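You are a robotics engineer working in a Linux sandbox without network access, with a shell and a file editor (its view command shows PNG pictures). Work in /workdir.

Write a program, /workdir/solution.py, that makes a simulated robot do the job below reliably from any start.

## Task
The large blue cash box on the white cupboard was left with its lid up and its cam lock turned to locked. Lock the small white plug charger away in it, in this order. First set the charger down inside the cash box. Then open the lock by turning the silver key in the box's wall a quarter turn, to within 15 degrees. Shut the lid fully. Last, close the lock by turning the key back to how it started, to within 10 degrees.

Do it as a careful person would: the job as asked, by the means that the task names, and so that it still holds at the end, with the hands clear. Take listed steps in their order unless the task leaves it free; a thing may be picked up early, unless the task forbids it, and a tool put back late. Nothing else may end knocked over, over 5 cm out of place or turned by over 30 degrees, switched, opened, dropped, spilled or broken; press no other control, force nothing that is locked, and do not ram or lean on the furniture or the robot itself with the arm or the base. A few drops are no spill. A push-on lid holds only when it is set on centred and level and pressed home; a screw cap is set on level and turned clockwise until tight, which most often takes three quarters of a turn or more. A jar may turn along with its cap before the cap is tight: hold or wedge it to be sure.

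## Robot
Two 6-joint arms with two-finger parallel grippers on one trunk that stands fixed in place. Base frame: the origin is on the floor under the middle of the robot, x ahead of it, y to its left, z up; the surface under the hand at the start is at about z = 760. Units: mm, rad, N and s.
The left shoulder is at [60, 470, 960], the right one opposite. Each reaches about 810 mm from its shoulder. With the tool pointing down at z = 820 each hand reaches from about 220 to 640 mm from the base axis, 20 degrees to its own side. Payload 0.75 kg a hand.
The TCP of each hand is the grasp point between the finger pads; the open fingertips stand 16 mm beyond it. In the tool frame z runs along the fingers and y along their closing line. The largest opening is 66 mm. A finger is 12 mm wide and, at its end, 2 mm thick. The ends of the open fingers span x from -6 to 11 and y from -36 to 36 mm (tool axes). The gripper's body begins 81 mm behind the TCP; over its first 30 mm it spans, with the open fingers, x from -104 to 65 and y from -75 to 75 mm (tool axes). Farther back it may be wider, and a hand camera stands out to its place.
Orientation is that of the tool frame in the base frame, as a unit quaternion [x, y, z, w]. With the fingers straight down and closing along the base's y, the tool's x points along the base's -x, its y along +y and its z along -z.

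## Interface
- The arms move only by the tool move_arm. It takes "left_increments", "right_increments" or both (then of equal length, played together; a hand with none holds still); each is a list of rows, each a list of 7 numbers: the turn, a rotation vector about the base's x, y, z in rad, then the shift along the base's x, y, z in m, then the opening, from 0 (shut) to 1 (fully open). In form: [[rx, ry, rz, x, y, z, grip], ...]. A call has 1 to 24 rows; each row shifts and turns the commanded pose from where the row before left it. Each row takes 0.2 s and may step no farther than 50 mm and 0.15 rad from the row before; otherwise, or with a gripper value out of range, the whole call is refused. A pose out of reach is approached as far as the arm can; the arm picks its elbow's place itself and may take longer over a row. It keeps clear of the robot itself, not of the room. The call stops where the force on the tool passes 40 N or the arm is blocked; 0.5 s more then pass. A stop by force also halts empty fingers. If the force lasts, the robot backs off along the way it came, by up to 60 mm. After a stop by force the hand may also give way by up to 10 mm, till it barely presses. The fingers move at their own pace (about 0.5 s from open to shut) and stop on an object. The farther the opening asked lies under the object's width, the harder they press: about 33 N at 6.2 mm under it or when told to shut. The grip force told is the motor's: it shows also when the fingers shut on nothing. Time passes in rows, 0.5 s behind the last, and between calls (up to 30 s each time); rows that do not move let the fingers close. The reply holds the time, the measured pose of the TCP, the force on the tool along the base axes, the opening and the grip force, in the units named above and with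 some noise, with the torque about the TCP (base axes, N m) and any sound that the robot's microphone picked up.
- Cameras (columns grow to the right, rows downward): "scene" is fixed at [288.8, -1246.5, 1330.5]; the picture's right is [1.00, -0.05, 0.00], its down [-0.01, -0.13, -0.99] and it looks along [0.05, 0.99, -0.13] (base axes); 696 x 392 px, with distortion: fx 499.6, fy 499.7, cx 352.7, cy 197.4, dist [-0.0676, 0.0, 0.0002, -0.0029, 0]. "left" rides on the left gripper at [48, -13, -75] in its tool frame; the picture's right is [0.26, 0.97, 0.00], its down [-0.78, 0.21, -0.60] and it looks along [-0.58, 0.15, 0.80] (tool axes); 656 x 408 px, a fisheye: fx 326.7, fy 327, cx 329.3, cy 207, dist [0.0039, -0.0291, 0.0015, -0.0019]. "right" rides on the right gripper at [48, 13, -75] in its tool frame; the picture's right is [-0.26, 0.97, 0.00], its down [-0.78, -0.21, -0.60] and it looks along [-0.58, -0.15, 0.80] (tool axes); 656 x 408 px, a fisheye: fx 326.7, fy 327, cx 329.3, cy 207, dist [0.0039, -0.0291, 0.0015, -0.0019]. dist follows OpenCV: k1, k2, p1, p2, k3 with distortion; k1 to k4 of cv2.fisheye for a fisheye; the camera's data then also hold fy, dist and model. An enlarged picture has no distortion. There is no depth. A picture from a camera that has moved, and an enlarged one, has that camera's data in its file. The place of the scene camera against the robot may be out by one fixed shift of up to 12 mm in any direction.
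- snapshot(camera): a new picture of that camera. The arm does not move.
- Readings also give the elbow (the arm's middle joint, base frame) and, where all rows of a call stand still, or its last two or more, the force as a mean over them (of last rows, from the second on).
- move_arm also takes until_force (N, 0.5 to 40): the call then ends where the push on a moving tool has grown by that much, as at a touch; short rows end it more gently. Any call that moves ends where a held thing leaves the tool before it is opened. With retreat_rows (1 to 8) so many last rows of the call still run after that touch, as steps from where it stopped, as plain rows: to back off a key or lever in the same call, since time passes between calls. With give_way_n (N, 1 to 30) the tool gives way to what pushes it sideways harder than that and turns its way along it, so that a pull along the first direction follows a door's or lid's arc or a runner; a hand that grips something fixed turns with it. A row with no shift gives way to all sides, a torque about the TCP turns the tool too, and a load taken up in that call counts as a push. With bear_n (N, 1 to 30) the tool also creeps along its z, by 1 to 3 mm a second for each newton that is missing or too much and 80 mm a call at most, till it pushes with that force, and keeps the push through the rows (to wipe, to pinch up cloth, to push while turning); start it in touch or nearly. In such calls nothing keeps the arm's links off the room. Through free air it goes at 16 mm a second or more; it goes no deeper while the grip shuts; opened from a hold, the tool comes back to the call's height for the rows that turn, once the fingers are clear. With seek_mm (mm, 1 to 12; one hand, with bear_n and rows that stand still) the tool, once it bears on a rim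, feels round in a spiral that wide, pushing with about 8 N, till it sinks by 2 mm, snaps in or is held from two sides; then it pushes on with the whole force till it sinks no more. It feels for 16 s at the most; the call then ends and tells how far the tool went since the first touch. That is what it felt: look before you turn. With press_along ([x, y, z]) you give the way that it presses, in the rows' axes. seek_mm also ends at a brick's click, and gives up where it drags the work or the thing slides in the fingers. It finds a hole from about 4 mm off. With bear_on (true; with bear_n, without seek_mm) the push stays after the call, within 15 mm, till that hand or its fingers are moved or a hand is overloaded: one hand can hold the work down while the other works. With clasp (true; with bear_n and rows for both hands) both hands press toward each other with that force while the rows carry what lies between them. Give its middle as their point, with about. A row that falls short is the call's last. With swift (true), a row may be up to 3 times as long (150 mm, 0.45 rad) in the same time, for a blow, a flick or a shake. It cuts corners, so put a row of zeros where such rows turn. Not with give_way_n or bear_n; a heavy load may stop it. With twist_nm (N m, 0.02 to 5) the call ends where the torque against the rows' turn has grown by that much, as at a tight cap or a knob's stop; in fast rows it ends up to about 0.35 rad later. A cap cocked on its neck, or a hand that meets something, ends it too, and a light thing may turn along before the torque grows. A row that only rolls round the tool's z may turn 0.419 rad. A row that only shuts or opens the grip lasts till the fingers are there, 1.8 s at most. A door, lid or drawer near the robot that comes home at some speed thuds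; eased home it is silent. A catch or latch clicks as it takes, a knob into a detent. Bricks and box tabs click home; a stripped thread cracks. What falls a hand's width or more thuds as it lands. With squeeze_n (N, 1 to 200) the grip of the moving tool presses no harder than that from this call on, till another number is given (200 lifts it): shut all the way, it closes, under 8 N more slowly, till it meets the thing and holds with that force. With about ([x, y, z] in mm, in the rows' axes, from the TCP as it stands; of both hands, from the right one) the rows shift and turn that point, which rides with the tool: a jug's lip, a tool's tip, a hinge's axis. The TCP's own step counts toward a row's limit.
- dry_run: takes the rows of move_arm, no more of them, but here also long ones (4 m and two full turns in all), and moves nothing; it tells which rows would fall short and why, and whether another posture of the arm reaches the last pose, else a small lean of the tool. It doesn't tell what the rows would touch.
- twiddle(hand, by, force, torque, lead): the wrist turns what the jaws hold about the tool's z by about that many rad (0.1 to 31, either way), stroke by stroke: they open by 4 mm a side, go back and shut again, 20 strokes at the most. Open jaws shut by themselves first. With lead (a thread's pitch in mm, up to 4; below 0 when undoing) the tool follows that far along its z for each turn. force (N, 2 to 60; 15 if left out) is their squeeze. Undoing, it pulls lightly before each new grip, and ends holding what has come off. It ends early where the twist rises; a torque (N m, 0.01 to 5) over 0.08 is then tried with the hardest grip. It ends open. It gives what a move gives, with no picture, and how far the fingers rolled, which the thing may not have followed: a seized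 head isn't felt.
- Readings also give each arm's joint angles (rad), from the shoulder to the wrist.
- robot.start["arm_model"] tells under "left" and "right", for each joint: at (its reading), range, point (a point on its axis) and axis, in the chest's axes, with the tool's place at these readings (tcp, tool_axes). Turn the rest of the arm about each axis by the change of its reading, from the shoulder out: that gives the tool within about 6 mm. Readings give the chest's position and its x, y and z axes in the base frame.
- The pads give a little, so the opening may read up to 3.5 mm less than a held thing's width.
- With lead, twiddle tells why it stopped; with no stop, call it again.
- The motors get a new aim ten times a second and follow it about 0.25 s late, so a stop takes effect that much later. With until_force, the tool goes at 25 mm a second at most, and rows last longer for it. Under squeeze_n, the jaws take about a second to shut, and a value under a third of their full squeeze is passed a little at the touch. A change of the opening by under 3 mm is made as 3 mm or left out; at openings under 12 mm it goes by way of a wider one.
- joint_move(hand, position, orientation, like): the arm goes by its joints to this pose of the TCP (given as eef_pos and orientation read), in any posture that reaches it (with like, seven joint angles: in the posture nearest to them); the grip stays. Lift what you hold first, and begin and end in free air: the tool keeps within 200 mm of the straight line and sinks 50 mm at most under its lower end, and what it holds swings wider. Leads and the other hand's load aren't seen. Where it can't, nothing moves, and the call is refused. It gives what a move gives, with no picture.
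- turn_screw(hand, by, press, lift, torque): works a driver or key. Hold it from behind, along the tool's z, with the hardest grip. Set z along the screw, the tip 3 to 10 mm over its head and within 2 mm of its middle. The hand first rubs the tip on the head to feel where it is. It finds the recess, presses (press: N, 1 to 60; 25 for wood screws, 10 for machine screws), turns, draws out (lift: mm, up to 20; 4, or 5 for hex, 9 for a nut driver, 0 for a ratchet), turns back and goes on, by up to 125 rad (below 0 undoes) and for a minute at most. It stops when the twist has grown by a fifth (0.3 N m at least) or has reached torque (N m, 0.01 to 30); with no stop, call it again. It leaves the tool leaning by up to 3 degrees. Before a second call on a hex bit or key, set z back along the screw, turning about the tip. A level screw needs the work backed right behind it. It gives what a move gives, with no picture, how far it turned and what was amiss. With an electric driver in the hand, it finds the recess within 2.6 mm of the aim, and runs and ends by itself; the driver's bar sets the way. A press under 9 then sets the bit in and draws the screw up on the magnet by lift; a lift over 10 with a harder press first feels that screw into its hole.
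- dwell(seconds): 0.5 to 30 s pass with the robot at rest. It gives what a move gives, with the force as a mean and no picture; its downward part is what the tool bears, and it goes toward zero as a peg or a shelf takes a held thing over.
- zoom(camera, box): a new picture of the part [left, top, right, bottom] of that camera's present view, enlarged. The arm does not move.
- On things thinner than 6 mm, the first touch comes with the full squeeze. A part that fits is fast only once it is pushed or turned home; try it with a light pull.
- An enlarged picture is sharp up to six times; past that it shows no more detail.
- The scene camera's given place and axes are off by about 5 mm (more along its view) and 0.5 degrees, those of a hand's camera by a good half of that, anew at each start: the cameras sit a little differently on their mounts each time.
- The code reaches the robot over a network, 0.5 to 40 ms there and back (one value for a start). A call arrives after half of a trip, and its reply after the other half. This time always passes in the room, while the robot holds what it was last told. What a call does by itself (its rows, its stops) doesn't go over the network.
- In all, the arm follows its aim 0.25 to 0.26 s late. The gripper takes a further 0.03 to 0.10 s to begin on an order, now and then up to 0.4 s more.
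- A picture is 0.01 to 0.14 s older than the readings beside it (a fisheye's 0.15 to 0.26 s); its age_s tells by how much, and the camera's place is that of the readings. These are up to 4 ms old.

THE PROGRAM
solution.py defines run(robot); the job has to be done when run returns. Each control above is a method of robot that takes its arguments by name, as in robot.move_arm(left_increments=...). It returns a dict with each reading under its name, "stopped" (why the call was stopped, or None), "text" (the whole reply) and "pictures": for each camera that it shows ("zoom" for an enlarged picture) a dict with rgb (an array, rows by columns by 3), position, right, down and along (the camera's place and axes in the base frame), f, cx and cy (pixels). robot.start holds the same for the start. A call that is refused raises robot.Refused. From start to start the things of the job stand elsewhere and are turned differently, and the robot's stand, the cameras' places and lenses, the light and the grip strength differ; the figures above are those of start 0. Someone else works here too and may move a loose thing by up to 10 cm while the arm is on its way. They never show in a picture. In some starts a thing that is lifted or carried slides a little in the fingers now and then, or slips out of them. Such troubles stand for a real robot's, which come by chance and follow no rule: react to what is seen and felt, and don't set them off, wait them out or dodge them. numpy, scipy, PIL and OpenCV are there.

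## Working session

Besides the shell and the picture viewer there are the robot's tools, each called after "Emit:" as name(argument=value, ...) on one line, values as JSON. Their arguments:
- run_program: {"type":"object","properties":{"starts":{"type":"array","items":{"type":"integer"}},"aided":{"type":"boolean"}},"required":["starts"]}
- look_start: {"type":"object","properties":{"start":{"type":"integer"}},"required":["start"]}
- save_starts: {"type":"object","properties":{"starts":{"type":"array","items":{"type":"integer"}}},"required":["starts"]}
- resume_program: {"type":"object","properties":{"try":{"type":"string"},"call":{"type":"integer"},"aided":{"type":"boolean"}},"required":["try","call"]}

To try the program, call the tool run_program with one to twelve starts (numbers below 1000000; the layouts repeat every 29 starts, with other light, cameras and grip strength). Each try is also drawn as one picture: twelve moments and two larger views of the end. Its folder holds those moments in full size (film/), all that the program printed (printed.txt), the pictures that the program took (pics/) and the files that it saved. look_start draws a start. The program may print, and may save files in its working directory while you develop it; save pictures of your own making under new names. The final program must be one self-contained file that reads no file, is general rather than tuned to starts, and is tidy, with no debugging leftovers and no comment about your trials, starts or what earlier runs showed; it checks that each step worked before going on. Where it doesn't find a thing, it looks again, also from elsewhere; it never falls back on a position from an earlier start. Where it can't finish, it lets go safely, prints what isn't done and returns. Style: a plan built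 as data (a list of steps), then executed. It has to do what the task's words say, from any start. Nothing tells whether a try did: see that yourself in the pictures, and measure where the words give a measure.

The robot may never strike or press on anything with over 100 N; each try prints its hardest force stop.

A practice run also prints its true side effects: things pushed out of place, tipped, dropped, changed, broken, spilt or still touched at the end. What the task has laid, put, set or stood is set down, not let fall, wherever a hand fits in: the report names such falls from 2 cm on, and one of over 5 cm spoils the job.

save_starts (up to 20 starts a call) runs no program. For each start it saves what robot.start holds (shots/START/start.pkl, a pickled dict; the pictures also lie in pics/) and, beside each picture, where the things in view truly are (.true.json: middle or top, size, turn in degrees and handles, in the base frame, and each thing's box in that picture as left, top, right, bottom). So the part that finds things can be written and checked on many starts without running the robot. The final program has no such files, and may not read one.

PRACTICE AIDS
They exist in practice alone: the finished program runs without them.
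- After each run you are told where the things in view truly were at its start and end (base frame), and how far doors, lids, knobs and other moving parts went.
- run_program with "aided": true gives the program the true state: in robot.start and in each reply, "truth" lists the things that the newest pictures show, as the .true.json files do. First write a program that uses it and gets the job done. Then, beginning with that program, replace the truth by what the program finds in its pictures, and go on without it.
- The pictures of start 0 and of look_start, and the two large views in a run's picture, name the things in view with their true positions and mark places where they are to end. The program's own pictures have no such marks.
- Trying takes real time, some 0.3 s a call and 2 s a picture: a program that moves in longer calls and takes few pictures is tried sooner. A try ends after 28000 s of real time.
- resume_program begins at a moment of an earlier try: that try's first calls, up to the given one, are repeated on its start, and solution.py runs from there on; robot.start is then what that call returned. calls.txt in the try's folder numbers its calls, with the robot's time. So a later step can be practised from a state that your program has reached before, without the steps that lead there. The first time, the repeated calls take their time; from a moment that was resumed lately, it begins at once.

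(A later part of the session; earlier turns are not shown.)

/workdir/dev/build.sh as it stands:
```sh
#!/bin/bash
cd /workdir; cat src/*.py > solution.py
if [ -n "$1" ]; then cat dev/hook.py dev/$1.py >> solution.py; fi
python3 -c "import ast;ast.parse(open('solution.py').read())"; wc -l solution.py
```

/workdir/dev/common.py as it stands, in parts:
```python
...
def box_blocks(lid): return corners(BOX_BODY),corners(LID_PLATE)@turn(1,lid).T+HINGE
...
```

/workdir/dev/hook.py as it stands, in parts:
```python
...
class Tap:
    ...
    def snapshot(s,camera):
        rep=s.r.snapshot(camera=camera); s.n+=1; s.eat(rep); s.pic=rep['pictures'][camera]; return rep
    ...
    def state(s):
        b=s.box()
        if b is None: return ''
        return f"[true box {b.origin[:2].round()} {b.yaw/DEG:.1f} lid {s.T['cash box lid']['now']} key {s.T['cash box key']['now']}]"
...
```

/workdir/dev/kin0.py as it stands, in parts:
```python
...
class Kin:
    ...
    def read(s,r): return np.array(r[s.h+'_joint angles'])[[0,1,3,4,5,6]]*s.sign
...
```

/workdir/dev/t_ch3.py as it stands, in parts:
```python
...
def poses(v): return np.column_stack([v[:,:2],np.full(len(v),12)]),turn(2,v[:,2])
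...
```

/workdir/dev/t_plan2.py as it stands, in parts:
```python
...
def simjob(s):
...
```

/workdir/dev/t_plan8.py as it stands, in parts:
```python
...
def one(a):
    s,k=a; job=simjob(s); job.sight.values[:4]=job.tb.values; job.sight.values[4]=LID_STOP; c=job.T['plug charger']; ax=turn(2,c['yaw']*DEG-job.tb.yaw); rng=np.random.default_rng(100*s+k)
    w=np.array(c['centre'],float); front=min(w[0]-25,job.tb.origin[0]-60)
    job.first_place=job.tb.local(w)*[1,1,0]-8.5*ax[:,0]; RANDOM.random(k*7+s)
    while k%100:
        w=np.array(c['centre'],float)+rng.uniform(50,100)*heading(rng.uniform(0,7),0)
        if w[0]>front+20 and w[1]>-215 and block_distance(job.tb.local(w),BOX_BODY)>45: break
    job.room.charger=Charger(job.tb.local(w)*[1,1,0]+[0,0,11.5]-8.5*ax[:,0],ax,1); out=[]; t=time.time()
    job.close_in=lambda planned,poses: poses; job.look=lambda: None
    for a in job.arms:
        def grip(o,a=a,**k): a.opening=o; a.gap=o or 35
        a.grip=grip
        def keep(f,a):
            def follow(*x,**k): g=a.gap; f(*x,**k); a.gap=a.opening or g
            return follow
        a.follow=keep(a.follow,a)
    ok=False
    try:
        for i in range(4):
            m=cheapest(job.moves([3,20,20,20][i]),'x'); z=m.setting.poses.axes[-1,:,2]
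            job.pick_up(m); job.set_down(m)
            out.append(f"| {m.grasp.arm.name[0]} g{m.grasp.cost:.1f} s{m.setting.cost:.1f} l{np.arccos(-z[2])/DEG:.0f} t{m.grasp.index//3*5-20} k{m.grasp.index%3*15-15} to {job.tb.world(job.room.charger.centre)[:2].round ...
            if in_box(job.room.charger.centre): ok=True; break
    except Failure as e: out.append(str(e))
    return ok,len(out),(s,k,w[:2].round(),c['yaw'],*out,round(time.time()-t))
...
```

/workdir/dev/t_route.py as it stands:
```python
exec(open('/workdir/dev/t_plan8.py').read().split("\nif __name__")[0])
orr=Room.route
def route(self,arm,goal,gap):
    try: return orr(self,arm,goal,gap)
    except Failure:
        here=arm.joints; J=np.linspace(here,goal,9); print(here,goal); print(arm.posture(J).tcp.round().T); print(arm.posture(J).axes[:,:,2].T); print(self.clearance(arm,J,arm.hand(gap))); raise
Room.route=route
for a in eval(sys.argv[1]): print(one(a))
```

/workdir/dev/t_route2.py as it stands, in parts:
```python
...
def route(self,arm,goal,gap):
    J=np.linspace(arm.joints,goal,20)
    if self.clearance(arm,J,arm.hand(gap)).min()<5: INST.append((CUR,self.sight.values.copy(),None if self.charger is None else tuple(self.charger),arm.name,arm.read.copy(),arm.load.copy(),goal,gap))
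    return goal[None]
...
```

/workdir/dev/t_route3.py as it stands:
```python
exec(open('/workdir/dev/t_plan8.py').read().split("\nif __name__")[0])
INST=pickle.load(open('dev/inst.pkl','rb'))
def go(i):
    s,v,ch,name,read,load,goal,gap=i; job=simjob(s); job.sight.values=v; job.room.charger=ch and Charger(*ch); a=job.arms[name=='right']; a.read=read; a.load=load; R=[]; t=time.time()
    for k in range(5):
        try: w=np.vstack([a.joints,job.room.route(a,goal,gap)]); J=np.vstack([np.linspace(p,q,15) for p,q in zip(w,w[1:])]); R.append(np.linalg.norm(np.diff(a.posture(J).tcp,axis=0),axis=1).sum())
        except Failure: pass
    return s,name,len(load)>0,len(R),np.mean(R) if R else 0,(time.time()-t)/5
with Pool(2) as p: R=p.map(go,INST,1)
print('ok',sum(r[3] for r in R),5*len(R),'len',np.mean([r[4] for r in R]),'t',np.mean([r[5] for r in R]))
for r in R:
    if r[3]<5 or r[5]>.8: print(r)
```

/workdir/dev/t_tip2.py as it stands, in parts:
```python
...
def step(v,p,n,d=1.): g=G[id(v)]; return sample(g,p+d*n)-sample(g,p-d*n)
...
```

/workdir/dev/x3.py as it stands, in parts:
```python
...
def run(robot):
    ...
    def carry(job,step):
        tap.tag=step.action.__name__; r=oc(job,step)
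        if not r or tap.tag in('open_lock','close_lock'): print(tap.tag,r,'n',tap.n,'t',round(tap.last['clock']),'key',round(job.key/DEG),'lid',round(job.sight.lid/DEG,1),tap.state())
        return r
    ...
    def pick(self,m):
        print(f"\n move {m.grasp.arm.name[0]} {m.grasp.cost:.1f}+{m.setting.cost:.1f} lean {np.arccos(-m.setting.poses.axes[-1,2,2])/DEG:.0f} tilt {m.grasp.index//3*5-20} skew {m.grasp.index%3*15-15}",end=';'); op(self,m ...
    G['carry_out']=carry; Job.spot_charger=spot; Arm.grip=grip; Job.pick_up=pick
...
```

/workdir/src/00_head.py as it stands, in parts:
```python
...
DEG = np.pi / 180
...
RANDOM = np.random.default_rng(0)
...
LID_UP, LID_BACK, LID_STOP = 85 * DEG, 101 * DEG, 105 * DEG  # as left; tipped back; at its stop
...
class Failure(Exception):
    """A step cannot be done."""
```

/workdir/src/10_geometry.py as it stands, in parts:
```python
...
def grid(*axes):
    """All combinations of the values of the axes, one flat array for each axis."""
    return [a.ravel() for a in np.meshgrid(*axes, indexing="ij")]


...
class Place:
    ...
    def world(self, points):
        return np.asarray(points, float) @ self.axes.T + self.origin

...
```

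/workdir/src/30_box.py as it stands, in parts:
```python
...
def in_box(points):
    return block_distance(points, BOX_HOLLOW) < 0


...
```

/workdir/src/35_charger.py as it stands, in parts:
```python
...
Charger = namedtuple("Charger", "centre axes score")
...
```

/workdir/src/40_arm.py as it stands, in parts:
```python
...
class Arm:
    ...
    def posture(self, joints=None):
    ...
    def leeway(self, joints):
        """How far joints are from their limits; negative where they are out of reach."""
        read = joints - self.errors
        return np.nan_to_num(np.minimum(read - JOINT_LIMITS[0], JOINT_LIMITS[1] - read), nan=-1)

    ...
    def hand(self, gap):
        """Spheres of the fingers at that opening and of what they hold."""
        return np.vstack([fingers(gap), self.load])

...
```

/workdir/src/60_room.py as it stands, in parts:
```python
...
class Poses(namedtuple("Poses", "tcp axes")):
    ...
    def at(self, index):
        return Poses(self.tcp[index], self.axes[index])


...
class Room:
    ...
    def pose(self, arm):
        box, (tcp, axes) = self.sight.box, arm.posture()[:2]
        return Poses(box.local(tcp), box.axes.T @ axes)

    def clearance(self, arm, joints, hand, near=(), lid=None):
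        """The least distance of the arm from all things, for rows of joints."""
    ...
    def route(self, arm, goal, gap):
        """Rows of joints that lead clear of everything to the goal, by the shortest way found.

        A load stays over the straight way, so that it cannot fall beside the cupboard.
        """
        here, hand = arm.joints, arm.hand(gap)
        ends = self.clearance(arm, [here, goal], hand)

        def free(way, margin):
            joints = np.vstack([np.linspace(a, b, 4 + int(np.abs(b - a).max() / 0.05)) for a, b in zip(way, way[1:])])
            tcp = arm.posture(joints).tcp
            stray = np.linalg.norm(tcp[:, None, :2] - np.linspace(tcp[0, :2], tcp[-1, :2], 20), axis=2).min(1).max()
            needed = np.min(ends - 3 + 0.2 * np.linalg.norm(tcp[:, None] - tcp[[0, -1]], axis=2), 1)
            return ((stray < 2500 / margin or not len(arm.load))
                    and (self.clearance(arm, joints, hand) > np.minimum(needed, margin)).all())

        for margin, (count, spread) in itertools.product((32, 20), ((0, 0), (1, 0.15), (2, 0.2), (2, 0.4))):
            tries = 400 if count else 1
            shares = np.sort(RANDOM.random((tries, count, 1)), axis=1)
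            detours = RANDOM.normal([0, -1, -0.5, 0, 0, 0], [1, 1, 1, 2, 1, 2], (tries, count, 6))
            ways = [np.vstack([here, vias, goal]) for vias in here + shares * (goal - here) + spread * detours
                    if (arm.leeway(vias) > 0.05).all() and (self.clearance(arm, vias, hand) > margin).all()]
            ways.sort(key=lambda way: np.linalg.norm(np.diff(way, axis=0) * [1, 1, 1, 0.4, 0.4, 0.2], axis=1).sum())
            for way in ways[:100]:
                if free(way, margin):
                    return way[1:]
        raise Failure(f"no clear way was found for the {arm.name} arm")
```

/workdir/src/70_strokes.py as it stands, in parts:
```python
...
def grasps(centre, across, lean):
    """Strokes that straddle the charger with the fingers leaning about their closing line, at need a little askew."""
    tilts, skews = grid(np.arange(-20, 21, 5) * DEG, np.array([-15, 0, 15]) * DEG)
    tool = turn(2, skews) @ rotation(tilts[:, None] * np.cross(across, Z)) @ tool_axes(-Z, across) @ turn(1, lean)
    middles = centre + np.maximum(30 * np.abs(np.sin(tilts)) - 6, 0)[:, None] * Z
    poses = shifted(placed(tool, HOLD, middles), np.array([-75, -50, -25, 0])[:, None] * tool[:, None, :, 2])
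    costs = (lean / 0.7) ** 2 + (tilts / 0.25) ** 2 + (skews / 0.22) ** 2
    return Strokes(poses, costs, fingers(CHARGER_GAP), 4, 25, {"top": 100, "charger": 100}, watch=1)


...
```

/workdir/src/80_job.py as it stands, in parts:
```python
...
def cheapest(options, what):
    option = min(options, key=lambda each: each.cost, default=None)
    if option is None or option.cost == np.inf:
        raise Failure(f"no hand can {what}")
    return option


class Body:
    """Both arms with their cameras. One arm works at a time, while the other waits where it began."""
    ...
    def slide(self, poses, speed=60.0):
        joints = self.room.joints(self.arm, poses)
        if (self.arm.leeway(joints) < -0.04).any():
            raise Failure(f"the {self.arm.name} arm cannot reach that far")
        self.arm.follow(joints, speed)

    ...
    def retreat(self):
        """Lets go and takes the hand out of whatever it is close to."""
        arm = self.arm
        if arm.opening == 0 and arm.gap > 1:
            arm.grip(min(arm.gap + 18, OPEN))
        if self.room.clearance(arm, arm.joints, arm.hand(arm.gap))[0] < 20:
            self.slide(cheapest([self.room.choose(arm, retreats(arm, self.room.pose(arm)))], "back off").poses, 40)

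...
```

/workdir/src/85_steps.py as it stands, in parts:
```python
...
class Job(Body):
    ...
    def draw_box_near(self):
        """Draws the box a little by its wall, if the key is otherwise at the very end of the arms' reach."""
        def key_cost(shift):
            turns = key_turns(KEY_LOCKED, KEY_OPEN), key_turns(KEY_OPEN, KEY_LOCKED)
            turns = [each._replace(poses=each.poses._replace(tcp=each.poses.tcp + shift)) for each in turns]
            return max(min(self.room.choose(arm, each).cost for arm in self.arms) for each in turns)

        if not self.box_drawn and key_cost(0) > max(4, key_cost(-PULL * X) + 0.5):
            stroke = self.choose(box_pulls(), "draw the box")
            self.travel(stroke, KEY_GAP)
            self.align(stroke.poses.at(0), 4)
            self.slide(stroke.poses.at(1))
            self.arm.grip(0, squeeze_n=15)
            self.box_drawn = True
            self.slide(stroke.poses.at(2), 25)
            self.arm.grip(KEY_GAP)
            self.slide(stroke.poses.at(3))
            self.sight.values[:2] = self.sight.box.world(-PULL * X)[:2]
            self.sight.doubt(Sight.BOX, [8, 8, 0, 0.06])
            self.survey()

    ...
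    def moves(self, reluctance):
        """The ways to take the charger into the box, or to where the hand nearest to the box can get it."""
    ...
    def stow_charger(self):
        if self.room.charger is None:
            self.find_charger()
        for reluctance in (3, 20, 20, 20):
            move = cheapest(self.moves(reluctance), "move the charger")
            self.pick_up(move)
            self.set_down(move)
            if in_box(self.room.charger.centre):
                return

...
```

```bash
cd /workdir && export OMP_NUM_THREADS=1 OPENBLAS_NUM_THREADS=1 && python3 - <<'E'
p='src/60_room.py'; s=open(p).read()
s=s.replace("""            shares = np.sort(RANDOM.random((tries, count, 1)), axis=1)
            detours = RANDOM.normal([0, -1, -0.5, 0, 0, 0], [1, 1, 1, 2, 1, 2], (tries, count, 6))
""","""            shares = np.sort(RANDOM.beta(0.6, 0.6, (tries, count, 1)), axis=1)
            detours = sum(RANDOM.normal([0, -0.5, -0.1, 0, 0, 0], [0.5, 0.7, 0.7, 1.2, 0.7, 1.2], (tries, each, 6))
                          for each in (1, count))
""")
open(p,'w').write(s)
E
sed -i 's/range(5):/range(15):/; s/5\*len(R)/15*len(R)/; s/r\[3\]<5/r[3]<15/; s#-t)/5#-t)/15#' dev/t_route3.py; python3 dev/t_route3.py
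```

```text
ok 365 375 len 430.2345978034153 t 0.22408197975158692
(10, 'left', True, 5, np.float64(917.064342534362), 1.0585239728291829)
```

```bash
cd /workdir && export OMP_NUM_THREADS=1 OPENBLAS_NUM_THREADS=1 && cat > dev/t_route4.py <<'E'
exec(open('/workdir/dev/t_plan8.py').read().split("\nif __name__")[0])
INST=pickle.load(open('dev/inst.pkl','rb'))
for i in INST:
    s,v,ch,name,read,load,goal,gap=i
    if s!=10 or not len(load): continue
    job=simjob(s); job.sight.values=v; job.room.charger=ch and Charger(*ch); a=job.arms[name=='right']; a.read=read; a.load=load
    print(job.tb.world(box_blocks(LID_STOP)[1]).round().T)
    for k in range(6):
        try: w=np.vstack([a.joints,job.room.route(a,goal,gap)]); print(np.hstack([w,a.posture(w).tcp.round()]))
        except Failure: pass
E
python3 dev/t_route4.py
```

```text
[[ 422.  423.  668.  670.  411.  412.  657.  659.]
 [  38.   32.   97.   91.   85.   79.  143.  137.]
 [1147. 1145. 1147. 1145.  969.  968.  969.  968.]]
[[  -1.08    0.75    0.82    0.47    1.14   -0.89  433.    -46.    977.  ]
 [  -1.17    0.79    0.52    1.1     0.62   -0.68  434.   -150.   1198.  ]
 [  -0.59    0.06    0.84    0.36    0.67   -1.1   506.    222.   1448.  ]
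 [  -0.55    0.34    1.41    0.      0.77   -0.    544.    171.   1009.  ]]
[[  -1.08    0.75    0.82    0.47    1.14   -0.89  433.    -46.    977.  ]
 [  -1.24    0.61    0.75    0.62    1.04   -1.25  363.   -105.   1122.  ]
 [  -0.76    0.09    1.28    0.71    0.48   -0.36  514.    122.   1280.  ]
 [  -0.55    0.34    1.41    0.      0.77   -0.    544.    171.   1009.  ]]
```

```bash
cd /workdir && export OMP_NUM_THREADS=1 OPENBLAS_NUM_THREADS=1 && python3 - <<'E'
p='src/60_room.py'; s=open(p).read()
i=s.index("        here, hand = arm.joints, arm.hand(gap)")
s=s[:i]+'''        here, hand = arm.joints, arm.hand(gap)
        ends, room = arm.posture([here, goal]).tcp, self.clearance(arm, [here, goal], hand)

        def free(a, b):
            joints = np.linspace(a, b, 1 if a is b else 4 + int(np.abs(b - a).max() / 0.05))
            tcp = arm.posture(joints).tcp[:, None]
            stray = np.linalg.norm((tcp - np.linspace(*ends, 20))[..., :2], axis=2).min(1).max() if len(arm.load) else 0
            needed = np.minimum(np.min(room - 3 + 0.2 * np.linalg.norm(tcp - ends, axis=2), 1), margin)
            return stray < 2500 / margin and (self.clearance(arm, joints, hand) > needed).all()

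        def length(vias):
            return np.linalg.norm(np.diff([here, *vias, goal], axis=0) * [1, 1, 1, 0.4, 0.4, 0.2], axis=1).sum()

        for margin, (count, spread) in itertools.product((32, 20), ((0, 0), (100, 0.15), (600, 0.3))):
            detours = RANDOM.normal([0, -1, -0.3, 0, 0, 0], [0.7, 1, 1, 2, 1, 2], (count, 6))
            vias = here + RANDOM.beta(0.6, 0.6, (count, 1)) * (goal - here) + spread * detours
            vias = [via for via in vias if arm.leeway(via).min() > 0.05 and free(via, via)]
            firsts, lasts = [via for via in vias if free(here, via)], [via for via in vias if free(via, goal)]
            for first, last in sorted(itertools.product([here, *firsts], [goal, *lasts]), key=length)[:300]:
                if free(first, last):
                    return [via for via in (first, last) if via is not here and via is not goal] + [goal]
        raise Failure(f"no clear way was found for the {arm.name} arm")
'''
open(p,'w').write(s)
E
python3 dev/t_route3.py
```

```text
ok 375 375 len 431.9956365639129 t 0.23130515925089518
```

```bash
cd /workdir && export OMP_NUM_THREADS=1 OPENBLAS_NUM_THREADS=1 && cp src/70_strokes.py /tmp/70.bak && sed -i 's/tilts, skews = grid(np.arange(-20, 21, 5) \* DEG, np.array(\[-15, 0, 15\]) \* DEG)/tilts, skews = grid(np.arange(-30, 31, 5) * DEG, np.array([-20, 0, 20]) * DEG)/' src/70_strokes.py && python3 dev/t_route.py "[(18,1),(27,1),(27,4)]"; cp /tmp/70.bak src/70_strokes.py
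```

```text
(False, 1, (18, 1, array([613.,  43.]), -73.0, 'no hand can x', 0))
(True, 2, (27, 1, array([610.,  -7.]), 138.0, '| r g9.5 s8.5 l36 t-20 k15 to [540. -29.]', '| l g3.1 s1.6 l48 t10 k0 to [537. 163.]', 2))
(True, 1, (27, 4, array([575.,  10.]), 138.0, '| l g7.9 s1.3 l36 t40 k0 to [578. 185.]', 1))
```

```bash
cd /workdir && export OMP_NUM_THREADS=1 OPENBLAS_NUM_THREADS=1 && python3 - <<'E'
def sub(p,a,b):
    s=open(p).read(); assert a in s,(p,a); open(p,'w').write(s.replace(a,b))
sub('src/70_strokes.py',"grid(np.arange(-20, 21, 5) * DEG, np.array([-15, 0, 15]) * DEG)","grid(np.arange(-30, 31, 5) * DEG, np.arange(-20, 21, 10) * DEG)")
sub('dev/x3.py',"{m.grasp.index//3*5-20} skew {m.grasp.index%3*15-15}","{m.grasp.index//5*5-30} skew {m.grasp.index%5*10-20}")
sub('dev/t_plan8.py',"t{m.grasp.index//3*5-20} k{m.grasp.index%3*15-15}","t{m.grasp.index//5*5-30} k{m.grasp.index%5*10-20}")
sub('src/80_job.py',"        if arm.opening == 0 and arm.gap > 1:\n","        if arm.opening == 0:\n")
sub('src/85_steps.py',"""            move = cheapest(self.moves(reluctance), "move the charger")
""","""            moves = [move for move in self.moves(reluctance) if move.cost < np.inf]
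            if in_box(self.room.charger.centre) and not moves:
                return
            move = cheapest(moves, "move the charger")
""")
sub('src/85_steps.py',"""        arm.grip(0, squeeze_n=15)
        self.slide(poses.at(np.s_[3:-2]), 120)
""","""        arm.grip(0, squeeze_n=15)
        if arm.gap > 14:
            raise Failure("the fingers did not close on the key's bow")
        self.slide(poses.at(np.s_[3:-2]), 120)
""")
E
dev/build.sh x3
```

```text
1531 solution.py
```

Emit:
run_program(starts=[3,8,10,19,22,12], aided=true)

```text
start 3: the program ran to its end; ended at 198 s after 88 calls; force stops 0; side effects: none; picture: runs/021_start3/film.png
truly, at the start (base frame, mm): plug charger middle [508.0, -140.0, 907.0], turned -64.0 degrees; cash box top [562.0, 149.0, 898.0], turned -89.0 degrees; cash box key middle [455.0, 147.0, 948.0], turned to 0.0 degrees (shut 0.0, open 90.0); cash box lid middle [639.0, 151.0, 1060.0], turned to 85.0 degrees (shut 0.0, open 105.0)
truly, at the end (base frame, mm): cash box key middle [455.0, 146.0, 948.0], turned to 0.0 degrees (shut 0.0, open 90.0); cash box lid middle [552.0, 149.0, 969.0], turned to -0.0 degrees (shut 0.0, open 105.0)
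truly, parts that move: cash box key turns from 0 (shut) to 90 (open) degrees: 0 at the start, 0 to 90 on the way, 0 at the end; cash box lid turns from 0 (shut) to 105 (open) degrees: 85 at the start, -0 to 105 on the way, -0 at the end; ink pad lid turns from 0 (shut) to 115 (open) degrees: 110 at the start, 110 to 110 on the way, 110 at the end; packing cupboard door turns from 0 (shut) to 108 (open) degrees: 0 at the start, 0 to 0 on the way, 0 at the end
  ch 21l r200 s0.22 [-211.  169.   -0.] 156;  ch 25r r200 s0.50 [-3. -5. -0.] 1;  ch 27r r100 s0.61 [-2. -4. -0.] 0;
 move l 5.4+1.6 lean 48 tilt 15 skew 0;  tr 31? s0.39 d6;  tr 33? s0.40 d1;  gap 35 37.8;  tr 44 s0.71 d4;  gap 53 2.2;open_lock True n 58 t 125 key 89 lid 104.7 [true box [554. 149.] 1.3 lid 105.0 key 90.0]
  gap 80 6.1;close_lock True n 85 t 189 key 0 lid 0.2 [true box [554. 148.] 1.6 lid -0.0 key 0.0]
The charger is locked away.
unmatched [(31, 'stow_ch'), (33, 'stow_ch')]

start 8: the program ran to its end; ended at 280 s after 126 calls; force stops 0; side effects: none; picture: runs/021_start8/film.png
truly, at the start (base frame, mm): plug charger middle [555.0, -168.0, 907.0], turned -62.0 degrees; cash box key middle [596.0, 140.0, 948.0], turned to -0.0 degrees (shut 0.0, open 90.0); cash box lid middle [652.0, 315.0, 1060.0], turned to 85.0 degrees (shut 0.0, open 105.0)
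truly, at the end (base frame, mm): cash box key middle [590.0, 124.0, 948.0], turned to 0.0 degrees (shut 0.0, open 90.0); cash box lid middle [619.0, 217.0, 969.0], turned to -0.0 degrees (shut 0.0, open 105.0)
truly, parts that move: cash box key turns from 0 (shut) to 90 (open) degrees: -0 at the start, -0 to 90 on the way, 0 at the end; cash box lid turns from 0 (shut) to 105 (open) degrees: 85 at the start, -0 to 105 on the way, -0 at the end; ink pad lid turns from 0 (shut) to 115 (open) degrees: 110 at the start, 110 to 110 on the way, 110 at the end; postal scale tare button slides from 0 (shut) to 2 (open) mm: -0 at the start, -0 to -0 on the way, -0 at the end; packing cupboard door turns from 0 (shut) to 108 (open) degrees: 0 at the start, 0 to 0 on the way, 0 at the end
  ch 23l r200 s0.16 [257. 165.  -0.] 158;  ch 27r r200 s0.63 [-2.  2. -0.] 1;  ch 29r r100 s0.55 [-5.  3. -0.] 1;
 move r 3.0+6.9 lean 48 tilt 0 skew -10;  tr 31 s0.43 d7;  tr 33 s0.32 d4;  gap 35 35.5;
 move l 2.2+1.0 lean 24 tilt 10 skew 0;  tr 45? s0.39 d6;  tr 47? s0.41 d1;  gap 49 36.7;  tr 59 s0.63 d4;  gap 66 2.9;  gap 84 3.4;open_lock True n 89 t 194 key 90 lid 105.4 [true box [621. 219.] 73.3 lid 105.0 key 90.0]
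  gap 118 5.8;close_lock True n 123 t 269 key 0 lid -0.0 [true box [619. 218.] 72.3 lid -0.0 key 0.0]
The charger is locked away.
unmatched [(45, 'stow_ch'), (47, 'stow_ch')]

start 10: the program ran to its end; ended at 245 s after 121 calls; force stops 0; side effects: none; picture: runs/021_start10/film.png
truly, at the start (base frame, mm): plug charger middle [496.0, -147.0, 907.0], turned -82.0 degrees; cash box top [515.0, 195.0, 898.0], turned -167.0 degrees; cash box key middle [490.0, 299.0, 948.0], turned to 0.0 degrees (shut 0.0, open 90.0); cash box lid middle [533.0, 120.0, 1060.0], turned to 85.0 degrees (shut 0.0, open 105.0); cash box middle [513.0, 204.0, 930.0], turned -167.0 degrees
truly, at the end (base frame, mm): plug charger middle [552.0, 167.0, 911.0], turned 142.0 degrees; cash box top [526.0, 194.0, 898.0], turned -172.0 degrees; cash box key middle [511.0, 300.0, 948.0], turned to 3.9 degrees (shut 0.0, open 90.0); cash box lid middle [540.0, 86.0, 1056.0], turned to 105.0 degrees (shut 0.0, open 105.0); cash box middle [524.0, 204.0, 930.0], turned -172.0 degrees
truly, parts that move: cash box key turns from 0 (shut) to 90 (open) degrees: 0 at the start, 0 to 6.1 on the way, 3.9 at the end; cash box lid turns from 0 (shut) to 105 (open) degrees: 85 at the start, 85 to 105 on the way, 105 at the end; ink pad lid turns from 0 (shut) to 115 (open) degrees: 110 at the start, 110 to 110 on the way, 110 at the end; postal scale tare button slides from 0 (shut) to 2 (open) mm: -0 at the start, -0 to -0 on the way, -0 at the end; packing cupboard door turns from 0 (shut) to 108 (open) degrees: 0 at the start, 0 to 0 on the way, 0 at the end
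  ch 19l r200 s0.17 [-50. 134.  -0.] -137;  ch 23r r200 s0.42 [ 2. -2. -0.] 2;  ch 25r r100 s0.65 [ 3. -0. -0.] 2;
 move r 0.5+6.8 lean 24 tilt 0 skew 0;  tr 27 s0.53 d2;  tr 29 s0.52 d1;  gap 31 35.0;
 move l 2.4+1.2 lean 36 tilt 0 skew 0;  tr 43? s0.52 d5;  tr 45? s0.47 d2;  gap 47 35.0;  tr 57 s0.55 d9;  gap 64 2.1;  STOP call 65 stopped in row 20 (left hand): the held thing left the tool; the commanded pose is now the measured one
open the lock: the left arm was stopped (stopped in row 20 (left hand): the held thing left the tool; the commanded pose is now the measured one)
  gap 77 2.1;  STOP call 78 stopped in row 21 (left hand): the held thing left the tool; the commanded pose is now the measured one
open the lock: the left arm was stopped (stopped in row 21 (left hand): the held thing left the tool; the commanded pose is now the measured one)
  gap 90 2.1;  STOP call 91 stopped in row 15 (left hand): the held thing left the tool; the commanded pose is now the measured one
open the lock: the left arm was stopped (stopped in row 15 (left hand): the held thing left the tool; the commanded pose is now the measured one)
  gap 103 2.1;  STOP call 104 stopped in row 20 (left hand): the held thing left the tool; the commanded pose is now the measured one
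open the lock: the left arm was stopped (stopped in row 20 (left hand): the held thing left the tool; the commanded pose is now the measured one)
  gap 114 2.1;  STOP call 115 stopped in row 19 (left hand): the held thing left the tool; the commanded pose is now the measured one
open the lock: the left arm was stopped (stopped in row 19 (left hand): the held thing left the tool; the commanded pose is now the measured one)
open_lock False n 119 t 240 key 0 lid 106.0 [true box [524. 202.] -82.0 lid 105.0 key 3.9]
Not done: open the lock; shut the lid; close the lock; take the hands clear
unmatched [(35, 'stow_ch'), (43, 'stow_ch'), (45, 'stow_ch')]

start 19: the program ran to its end; ended at 255 s after 107 calls; force stops 2, the hardest at 40 N; side effects: none; picture: runs/021_start19/film.png
truly, at the start (base frame, mm): plug charger middle [518.0, -124.0, 907.0], turned -36.0 degrees; cash box key middle [412.0, 248.0, 948.0], turned to -0.0 degrees (shut 0.0, open 90.0); cash box lid middle [594.0, 219.0, 1060.0], turned to 85.0 degrees (shut 0.0, open 105.0); cash box middle [509.0, 232.0, 930.0], turned -99.0 degrees
truly, at the end (base frame, mm): cash box key middle [410.0, 251.0, 948.0], turned to 0.0 degrees (shut 0.0, open 90.0); cash box lid middle [505.0, 234.0, 969.0], turned to -0.0 degrees (shut 0.0, open 105.0); cash box middle [506.0, 234.0, 930.0], turned -100.0 degrees
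truly, parts that move: cash box key turns from 0 (shut) to 90 (open) degrees: -0 at the start, -0 to 90 on the way, 0 at the end; cash box lid turns from 0 (shut) to 105 (open) degrees: 85 at the start, -0 to 105 on the way, -0 at the end; ink pad lid turns from 0 (shut) to 115 (open) degrees: 110 at the start, 110 to 110 on the way, 110 at the end; packing cupboard door turns from 0 (shut) to 108 (open) degrees: 0 at the start, 0 to 0 on the way, 0 at the end
  ch 20l r200 s0.29 [-1. -5. -0.] -1;  ch 24r r200 s0.41 [-1. -4. -0.] 5;  ch 26r r100 s0.57 [-1. -5. -0.] 3;
 move l 4.4+1.5 lean 48 tilt -10 skew 0;  tr 30? s0.47 d5;  tr 32? s0.35 d6;  gap 34 37.0;  STOP call 35 stopped in row 9 (left hand): the force on the tool passed its limit at 40 N (the readings are from after the stop); the commanded pose is now the measured one
set the charger down in the box: the left arm was stopped (stopped in row 9 (left hand): the force on the tool passed its limit at 40 N (the readings are from after the stop); the commanded pose is now the measured one)
  STOP call 37 stopped in row 5 (left hand): the force on the tool passed its limit at 40 N (the readings are from after the stop); the commanded pose is now the measured one
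  ch 41r r200 s0.56 [ 1. -4. -0.] 2;  ch 43r r100 s0.36 [ 0. -6. -0.] 4;
 move l 3.2+1.5 lean 48 tilt -5 skew 0;  tr 47? s0.49 d8;  tr 49? s0.31 d10;  gap 51 35.2;  tr 60 s0.72 d14;  gap 69 2.1;open_lock True n 74 t 174 key 90 lid 104.6 [true box [509. 233.] -9.5 lid 105.0 key 90.0]
  gap 99 6.0;close_lock True n 104 t 244 key 1 lid 0.0 [true box [507. 234.] -9.6 lid -0.0 key 0.0]
The charger is locked away.
unmatched [(30, 'stow_ch'), (32, 'stow_ch'), (47, 'stow_ch'), (49, 'stow_ch')]

start 22: the program ran to its end; ended at 213 s after 93 calls; force stops 0; side effects: none; picture: runs/021_start22/film.png
truly, at the start (base frame, mm): plug charger middle [495.0, 14.0, 907.0], turned 34.0 degrees; cash box key middle [383.0, 305.0, 948.0], turned to 0.0 degrees (shut 0.0, open 90.0); cash box lid middle [559.0, 251.0, 1060.0], turned to 85.0 degrees (shut 0.0, open 105.0); cash box middle [477.0, 276.0, 930.0], turned -107.0 degrees
truly, at the end (base frame, mm): cash box key middle [380.0, 306.0, 948.0], turned to 0.0 degrees (shut 0.0, open 90.0); cash box lid middle [473.0, 278.0, 969.0], turned to -0.0 degrees (shut 0.0, open 105.0); cash box middle [473.0, 278.0, 930.0], turned -107.0 degrees
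truly, parts that move: cash box key turns from 0 (shut) to 90 (open) degrees: 0 at the start, 0 to 90 on the way, 0 at the end; cash box lid turns from 0 (shut) to 105 (open) degrees: 85 at the start, -0 to 105 on the way, -0 at the end; packing cupboard door turns from 0 (shut) to 108 (open) degrees: 0 at the start, 0 to 0 on the way, 0 at the end
  ch 22l r200 s0.46 [ 1. -5. -0.] 0;  ch 24l r100 s0.54 [ 0. -5. -0.] 1;
 move l 2.3+0.8 lean 12 tilt -15 skew 0;  tr 26 s0.56 d3;  tr 28 s0.56 d0;  gap 30 37.8;  tr 40 s0.48 d4;  gap 50 2.7;open_lock True n 55 t 123 key 90 lid 105.1 [true box [478. 276.] -17.3 lid 105.0 key 90.0]
  gap 85 5.9;close_lock True n 90 t 202 key 1 lid -0.1 [true box [475. 278.] -17.0 lid -0.0 key 0.0]
The charger is locked away.
unmatched []

start 12: the program ran to its end; ended at 178 s after 82 calls; force stops 0; side effects: none; picture: runs/021_start12/film.png
truly, at the start (base frame, mm): plug charger middle [480.0, -72.0, 907.0], turned -42.0 degrees; cash box key middle [471.0, 300.0, 948.0], turned to 0.0 degrees (shut 0.0, open 90.0); cash box lid middle [637.0, 220.0, 1060.0], turned to 85.0 degrees (shut 0.0, open 105.0); cash box middle [559.0, 258.0, 930.0], turned -116.0 degrees
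truly, at the end (base frame, mm): cash box key middle [470.0, 300.0, 948.0], turned to 2.2 degrees (shut 0.0, open 90.0); cash box lid middle [558.0, 259.0, 969.0], turned to -0.0 degrees (shut 0.0, open 105.0); cash box middle [559.0, 258.0, 930.0], turned -115.0 degrees
truly, parts that move: cash box key turns from 0 (shut) to 90 (open) degrees: 0 at the start, 0 to 90 on the way, 2.2 at the end; cash box lid turns from 0 (shut) to 105 (open) degrees: 85 at the start, -0 to 105 on the way, -0 at the end; ink pad lid turns from 0 (shut) to 115 (open) degrees: 110 at the start, 110 to 110 on the way, 110 at the end; packing cupboard door turns from 0 (shut) to 108 (open) degrees: 0 at the start, 0 to 0 on the way, 0 at the end
  ch 19l r200 s0.46 [ 1. -3. -0.] 2;  ch 21l r100 s0.50 [ 0. -4. -0.] 2;
 move l 1.9+1.5 lean 36 tilt 0 skew 0;  tr 23 s0.40 d3;  tr 25? s0.43 d3;  gap 27 35.0;  tr 36 s0.65 d7;  gap 46 4.2;open_lock True n 51 t 110 key 90 lid 104.9 [true box [558. 259.] -26.3 lid 105.0 key 90.0]
  gap 74 5.6;close_lock True n 79 t 168 key 3 lid -0.2 [true box [560. 258.] -25.3 lid -0.0 key 2.2]
The charger is locked away.
unmatched [(25, 'stow_ch')]
```

View /workdir/runs/021_start10/film.png

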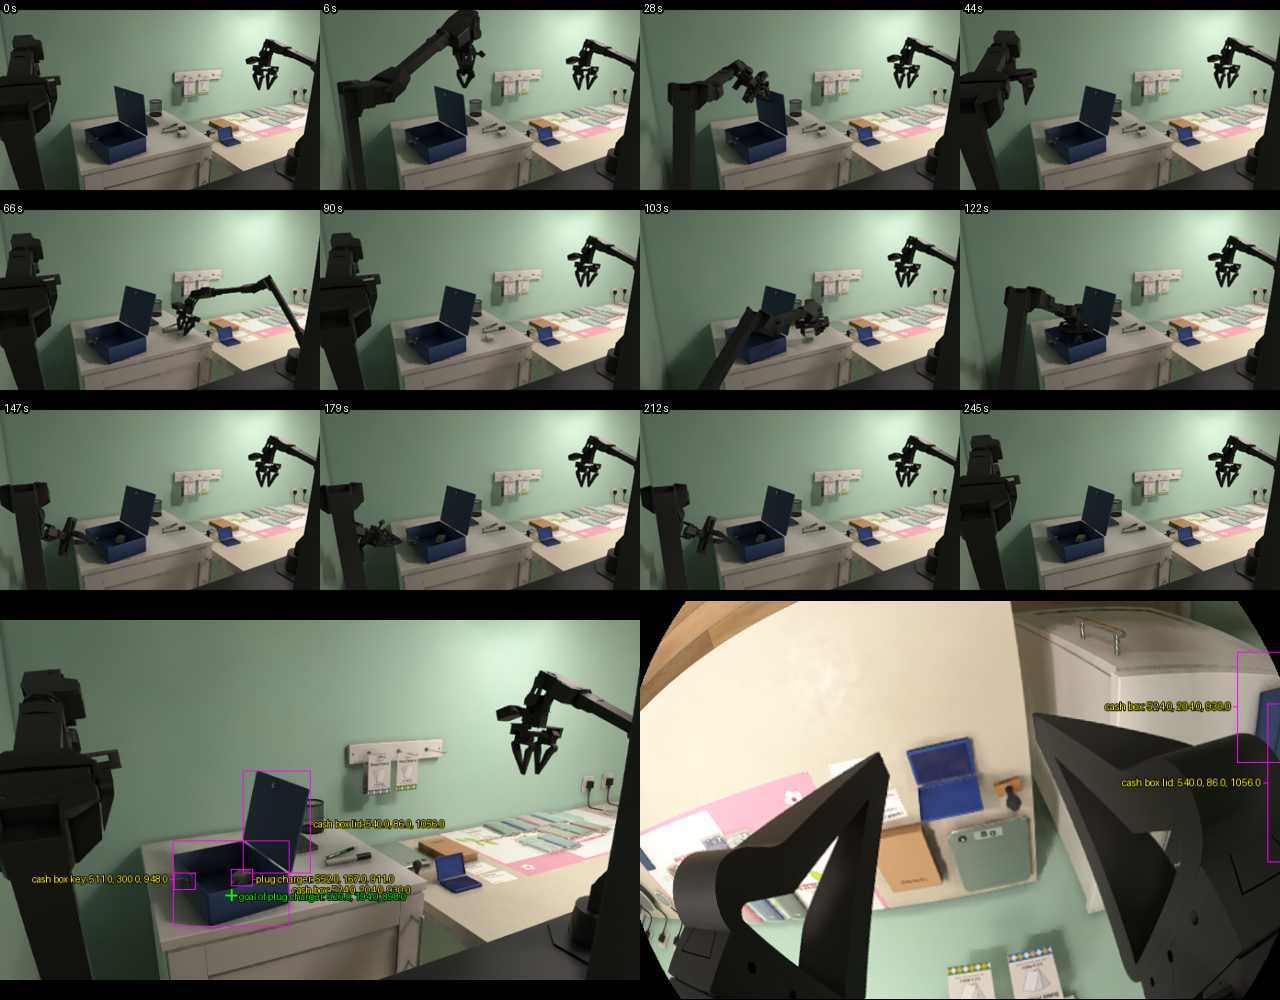

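```bash
cd /workdir && sed -n 58,68p runs/021_start10/calls.txt | cut -c1-400; ls runs/021_start10 runs/021_start10/pics | tr '\n' ' '; sed -n 30,38p runs/021_start19/calls.txt | cut -c1-400; cat dev/showch.py dev/t_keycost.py
```

```text
58 131.9 s snapshot
59 136.0 s move_arm
60 136.0 s snapshot
61 137.5 s move_arm
62 137.5 s snapshot
63 139.5 s move_arm
64 141.9 s move_arm
65 146.7 s move_arm
66 148.0 s move_arm
67 150.7 s move_arm
68 153.5 s move_arm
runs/021_start10: calls.txt film film.png log.pkl pics printed.txt solution.py  runs/021_start10/pics: 000_left.json 000_left.png 000_right.json 000_right.png 000_scene.json 000_scene.png 001_scene.json 001_scene.png 002_scene.json 002_scene.png 006_left.json 006_left.png 010_right.json 010_right.png 014_left.json 014_left.png 016_left.json 016_left.png 022_left.json 022_left.png 024_left.json 024_left.png 031_right.json 031_right.png 033_right.json 033_right.png 036_right.json 036_right.png 038_right.json 038_right.png 046_right.json 046_right.png 057_left.json 057_left.png 060_left.json 060_left.png 068_left.json 068_left.png 076_left.json 076_left.png 077_left.json 077_left.png 079_left.json 079_left.png 082_left.json 082_left.png 090_left.json 090_left.png 093_left.json 093_left.png 095_left.json 095_left.png 097_left.json 097_left.png 105_left.json 105_left.png 108_left.json 108_left.png 110_left.json 110_left.png 112_left.json 112_left.png 120_left.json 120_left.png 122_left.json 122_left.png 125_left.json 125_left.png 127_left.json 127_left.png 135_left.json 135_left.png 137_left.json 137_left.png 140_left.json 140_left.png 148_left.json 148_left.png 30 72.2 s snapshot
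31 75.2 s move_arm
32 75.2 s snapshot
33 80.2 s move_arm
34 81.5 s move_arm
35 83.7 s move_arm
36 85.9 s move_arm
37 87.2 s move_arm
38 92.9 s move_arm
exec(open('/workdir/dev/t_ch2.py').read().split("\nif __name__")[0])
ims=[]
for a in sys.argv[1:]:
    r,ns=a.split(':'); L={e['n']:e for e in pickle.load(open(f'/workdir/runs/{r}/log.pkl','rb'))}
    for n in map(int,ns.split(',')):
        n=min(L,key=lambda m:abs(m-n)); e=L[n]; v=logview(e); im=np.uint8(e['pic']['rgb']).copy(); im[~v.clear]=im[~v.clear]//2+[60,0,0]
        if 'found' in e and e['found'][0] is not None: draw_ch(v,Charger(*e['found']),im,(0,200,0))
        else: draw_box(v,v.eye,e['values'][4],im)
        cv2.putText(im,f"{r} {n} {e['matched']}",(5,20),0,.6,(0,255,0),2); ims.append(im)
sheet(ims,cols=2 if len(ims)<=6 else 3 if len(ims)<=12 else 4,scale=1 if len(ims)<=6 else .75 if len(ims)<=12 else .55)
exec(open('/workdir/dev/common.py').read())
def mk(s):
    J=Job(Fake(load_start(s))); T=true_things(s); b=true_box(T); J.sight.values[:4]=b.values; J.sight.values[4]=LID_STOP; return J,T,b
if __name__=='__main__':
  for s in map(int,sys.argv[1:]) if len(sys.argv)>1 else range(29):
    J,T,b=mk(s); o=[]
    for shift in (0,-25*X):
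      for a,e in((KEY_LOCKED,KEY_OPEN),(KEY_OPEN,KEY_LOCKED)):
        k=key_turns(a,e); k=k._replace(poses=k.poses._replace(tcp=k.poses.tcp+shift)); J.sight.values[:4]=b.values; c=min((J.room.choose(arm,k) for arm in J.arms),key=lambda c:c.cost)
        J.sight.values[:3]=b.world(shift*np.ones(3)); c=min((J.room.choose(arm,key_turns(a,e)) for arm in J.arms),key=lambda c:c.cost)
        o.append(f"{c.arm.name[0]} {c.cost:.1f} sw {-40+2*(c.index//38)} dip {16+c.index%38//2}" if c.cost<np.inf else 'inf')
    print(s,b.values[[0,1,3]]*[1,1,57.3]//1,T.get('marker pen',{}).get('centre',[0,0])[:2],o)
```

```bash
cd /workdir && export OMP_NUM_THREADS=1 OPENBLAS_NUM_THREADS=1 && python3 dev/t_keycost.py; python3 dev/showch.py 021_start10:62,75,88,112
```

```text
0 [510. 228.   1.] [0, 0] ['l 1.8 sw 0 dip 21', 'l 1.8 sw 2 dip 21', 'l 1.8 sw 0 dip 21', 'l 1.8 sw 2 dip 21']
1 [550. 228.  15.] [0, 0] ['l 1.8 sw 0 dip 21', 'l 1.8 sw 0 dip 21', 'l 1.8 sw 0 dip 21', 'l 1.8 sw 0 dip 21']
2 [523. 258.  75.] [0, 0] ['r 2.1 sw 0 dip 21', 'r 2.1 sw 0 dip 21', 'r 1.9 sw 2 dip 21', 'r 1.9 sw 2 dip 21']
3 [554. 149.   1.] [0, 0] ['l 1.8 sw 0 dip 21', 'l 1.8 sw 0 dip 21', 'l 1.8 sw 0 dip 21', 'l 1.8 sw 2 dip 21']
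4 [560. 180.   0.] [0, 0] ['l 1.8 sw 0 dip 21', 'l 1.8 sw 2 dip 21', 'l 1.8 sw 0 dip 21', 'l 1.8 sw 2 dip 21']
5 [485. 172. -10.] [0, 0] ['l 1.8 sw 2 dip 21', 'l 1.9 sw 2 dip 21', 'l 1.8 sw 2 dip 21', 'l 1.9 sw 2 dip 21']
6 [495. 267.  70.] [0, 0] ['r 2.2 sw 4 dip 21', 'r 2.1 sw 6 dip 21', 'r 2.1 sw 4 dip 21', 'r 2.0 sw 8 dip 21']
7 [548. 274.  60.] [0, 0] ['l 2.3 sw -6 dip 21', 'l 2.3 sw -6 dip 21', 'l 2.5 sw -8 dip 21', 'r 2.3 sw 12 dip 21']
8 [625. 234.  72.] [0, 0] ['r 5.3 sw -14 dip 19', 'r 5.6 sw -16 dip 20', 'r 2.6 sw -6 dip 20', 'r 2.7 sw -6 dip 21']
9 [609. 203. -67.] [0, 0] ['l 3.0 sw 2 dip 29', 'l 3.0 sw 0 dip 29', 'l 3.0 sw 2 dip 29', 'l 3.0 sw 0 dip 29']
10 [512. 202. -77.] [0, 0] ['l 3.0 sw 2 dip 29', 'l 3.0 sw 0 dip 29', 'l 3.0 sw 2 dip 29', 'l 3.0 sw 0 dip 29']
11 [525. 179.  -2.] [0, 0] ['l 1.8 sw 0 dip 21', 'l 1.8 sw 2 dip 21', 'l 1.8 sw 0 dip 21', 'l 1.8 sw 2 dip 21']
12 [559. 257. -26.] [0, 0] ['l 2.7 sw 14 dip 21', 'l 2.5 sw 18 dip 22', 'l 2.7 sw 14 dip 21', 'l 2.5 sw 18 dip 22']
13 [544. 215. -80.] [0, 0] ['l 3.0 sw 2 dip 29', 'l 3.0 sw 0 dip 29', 'l 3.0 sw 2 dip 29', 'l 3.0 sw 0 dip 29']
14 [518. 252.  22.] [0, 0] ['l 1.8 sw 0 dip 21', 'l 1.8 sw 0 dip 21', 'l 1.8 sw 0 dip 21', 'l 1.8 sw 0 dip 21']
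15 [543. 234.   7.] [0, 0] ['l 1.8 sw 0 dip 21', 'l 1.8 sw 2 dip 21', 'l 1.8 sw 0 dip 21', 'l 1.8 sw 2 dip 21']
16 [543. 219.  -3.] [0, 0] ['l 1.8 sw 0 dip 21', 'l 1.8 sw 2 dip 21', 'l 1.8 sw 0 dip 21', 'l 1.8 sw 2 dip 21']
17 [560. 180.   0.] [0, 0] ['l 1.8 sw 0 dip 21', 'l 1.8 sw 2 dip 21', 'l 1.8 sw 0 dip 21', 'l 1.8 sw 2 dip 21']
18 [548. 232.  33.] [0, 0] ['l 1.8 sw 0 dip 21', 'l 1.8 sw 0 dip 21', 'l 1.8 sw 0 dip 21', 'l 1.8 sw 0 dip 21']
19 [510. 232. -10.] [0, 0] ['l 1.9 sw 2 dip 21', 'l 1.9 sw 6 dip 21', 'l 1.9 sw 2 dip 21', 'l 1.9 sw 4 dip 21']
20 [581. 211.  -7.] [0, 0] ['l 1.8 sw 2 dip 21', 'l 1.9 sw 4 dip 21', 'l 1.8 sw 2 dip 21', 'l 1.9 sw 4 dip 21']
21 [547. 220.   9.] [0, 0] ['l 1.8 sw 0 dip 21', 'l 1.8 sw 2 dip 21', 'l 1.8 sw 0 dip 21', 'l 1.8 sw 2 dip 21']
22 [477. 275. -17.] [0, 0] ['l 2.3 sw 6 dip 20', 'l 2.2 sw 12 dip 21', 'l 2.6 sw 14 dip 20', 'l 2.3 sw 16 dip 21']
23 [533. 195. -34.] [0, 0] ['l 2.8 sw 16 dip 21', 'l 2.6 sw 18 dip 22', 'l 2.8 sw 16 dip 21', 'l 2.6 sw 18 dip 22']
24 [510. 180.   0.] [0, 0] ['l 1.8 sw 0 dip 21', 'l 1.8 sw 2 dip 21', 'l 1.8 sw 0 dip 21', 'l 1.8 sw 2 dip 21']
25 [500. 232.  64.] [0, 0] ['r 2.4 sw 8 dip 21', 'r 2.1 sw 12 dip 21', 'r 2.3 sw 6 dip 20', 'r 2.1 sw 10 dip 21']
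26 [510. 180.   0.] [0, 0] ['l 1.8 sw 0 dip 21', 'l 1.8 sw 2 dip 21', 'l 1.8 sw 0 dip 21', 'l 1.8 sw 2 dip 21']
27 [538. 187.  -4.] [0, 0] ['l 1.8 sw 0 dip 21', 'l 1.8 sw 2 dip 21', 'l 1.8 sw 0 dip 21', 'l 1.8 sw 2 dip 21']
28 [601. 229.  54.] [0, 0] ['l 2.7 sw -12 dip 21', 'r 2.5 sw 12 dip 21', 'r 2.7 sw 12 dip 21', 'r 2.3 sw 14 dip 21']
```

View /workdir/dev/p.png

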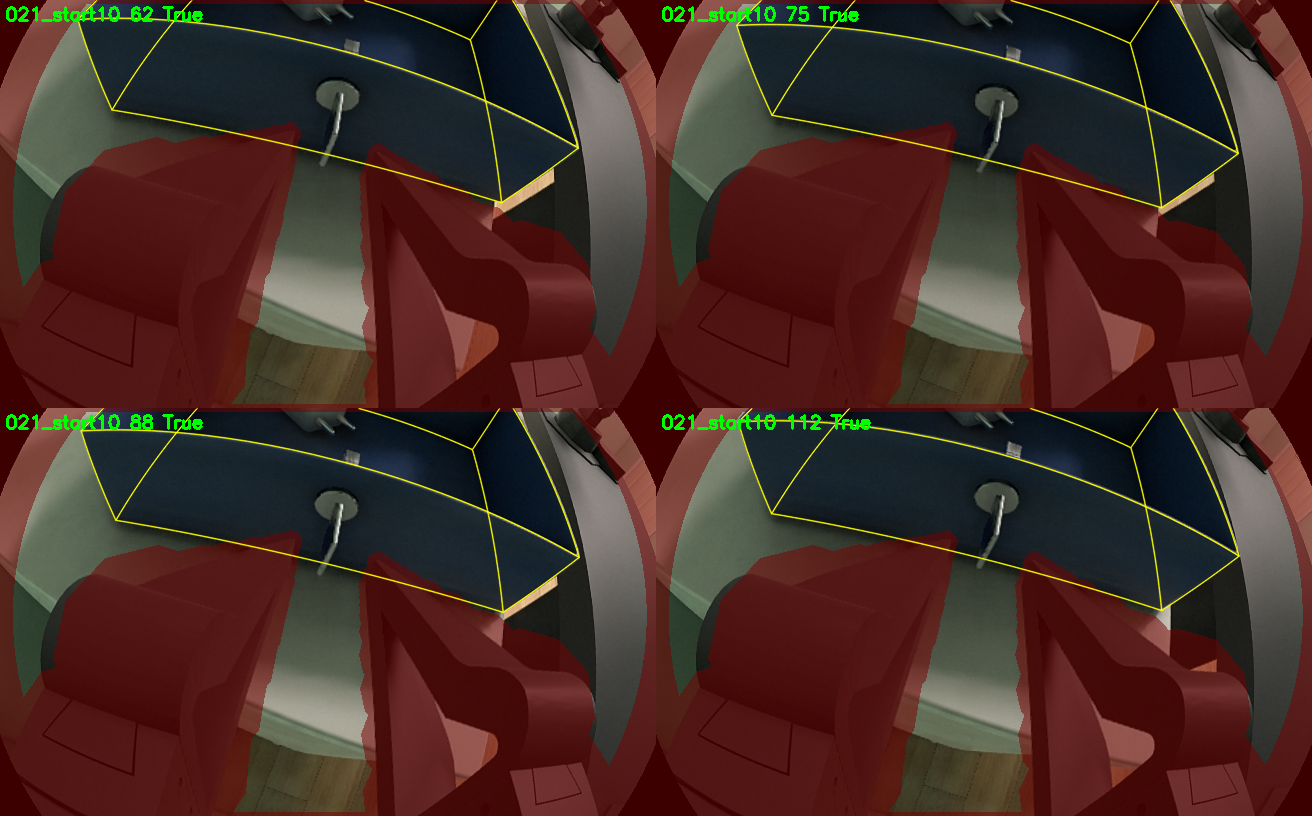

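```bash
cd /workdir && cat >> dev/hook.py <<'E'
def dump_job(job,tap,name):
    G=globals()
    class P(pickle.Pickler):
        def persistent_id(s,o):
            if o is tap: return 'robot'
            if isinstance(o,type) and G.get(o.__name__) is o: return o.__name__
    tv=job.top_view; job.top_view=None; lens=[a.lens for a in job.arms]
    for l in lens: l.rgb=None
    P(open(name,'wb')).dump((job,tap.T,RANDOM.bit_generator.state)); job.top_view=tv
def load_job(tap,name):
    class U(pickle.Unpickler):
        def persistent_load(s,p): return tap if p=='robot' else globals()[p]
    job,tap.T,RANDOM.bit_generator.state=U(open(name,'rb')).load(); return job
E
python3 - <<'E'
s=open('/workdir/dev/x3.py').read()
s=s.replace("tap.tag=step.action.__name__; r=oc","tap.tag=step.action.__name__; dump_job(job,tap,f'job_{tap.tag}_{tap.n}.pkl'); r=oc")
open('/workdir/dev/x3.py','w').write(s)
E
cat dev/x3.py > dev/x5.py; cat >> dev/x5.py <<'E'
oslide=Body.slide
def slide(self,poses,speed=60.):
    if speed!=120: return oslide(self,poses,speed)
    tap=self.arm.robot; a=self.arm; print('\n plan',np.round(self.room.joints(a,poses)[[0,-1]]/DEG).tolist())
    for i in range(len(poses.tcp)):
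        oslide(self,poses.at(i),speed); tap.snapshot(a.name); r=tap.last; p=self.room.pose(a)
        print(i,'gap',a.gap,r[a.name+'_finger_force'],'miss',p.tcp-poses.tcp[i],'rot',Rotation.from_matrix(p.axes@poses.axes[i].T).as_rotvec()/DEG,'F',r[a.name+'_ft_force'],r[a.name+'_ft_torque'],tap.state())
    raise SystemError
Body.slide=slide
E
dev/build.sh x5
```

```text
1553 solution.py
```

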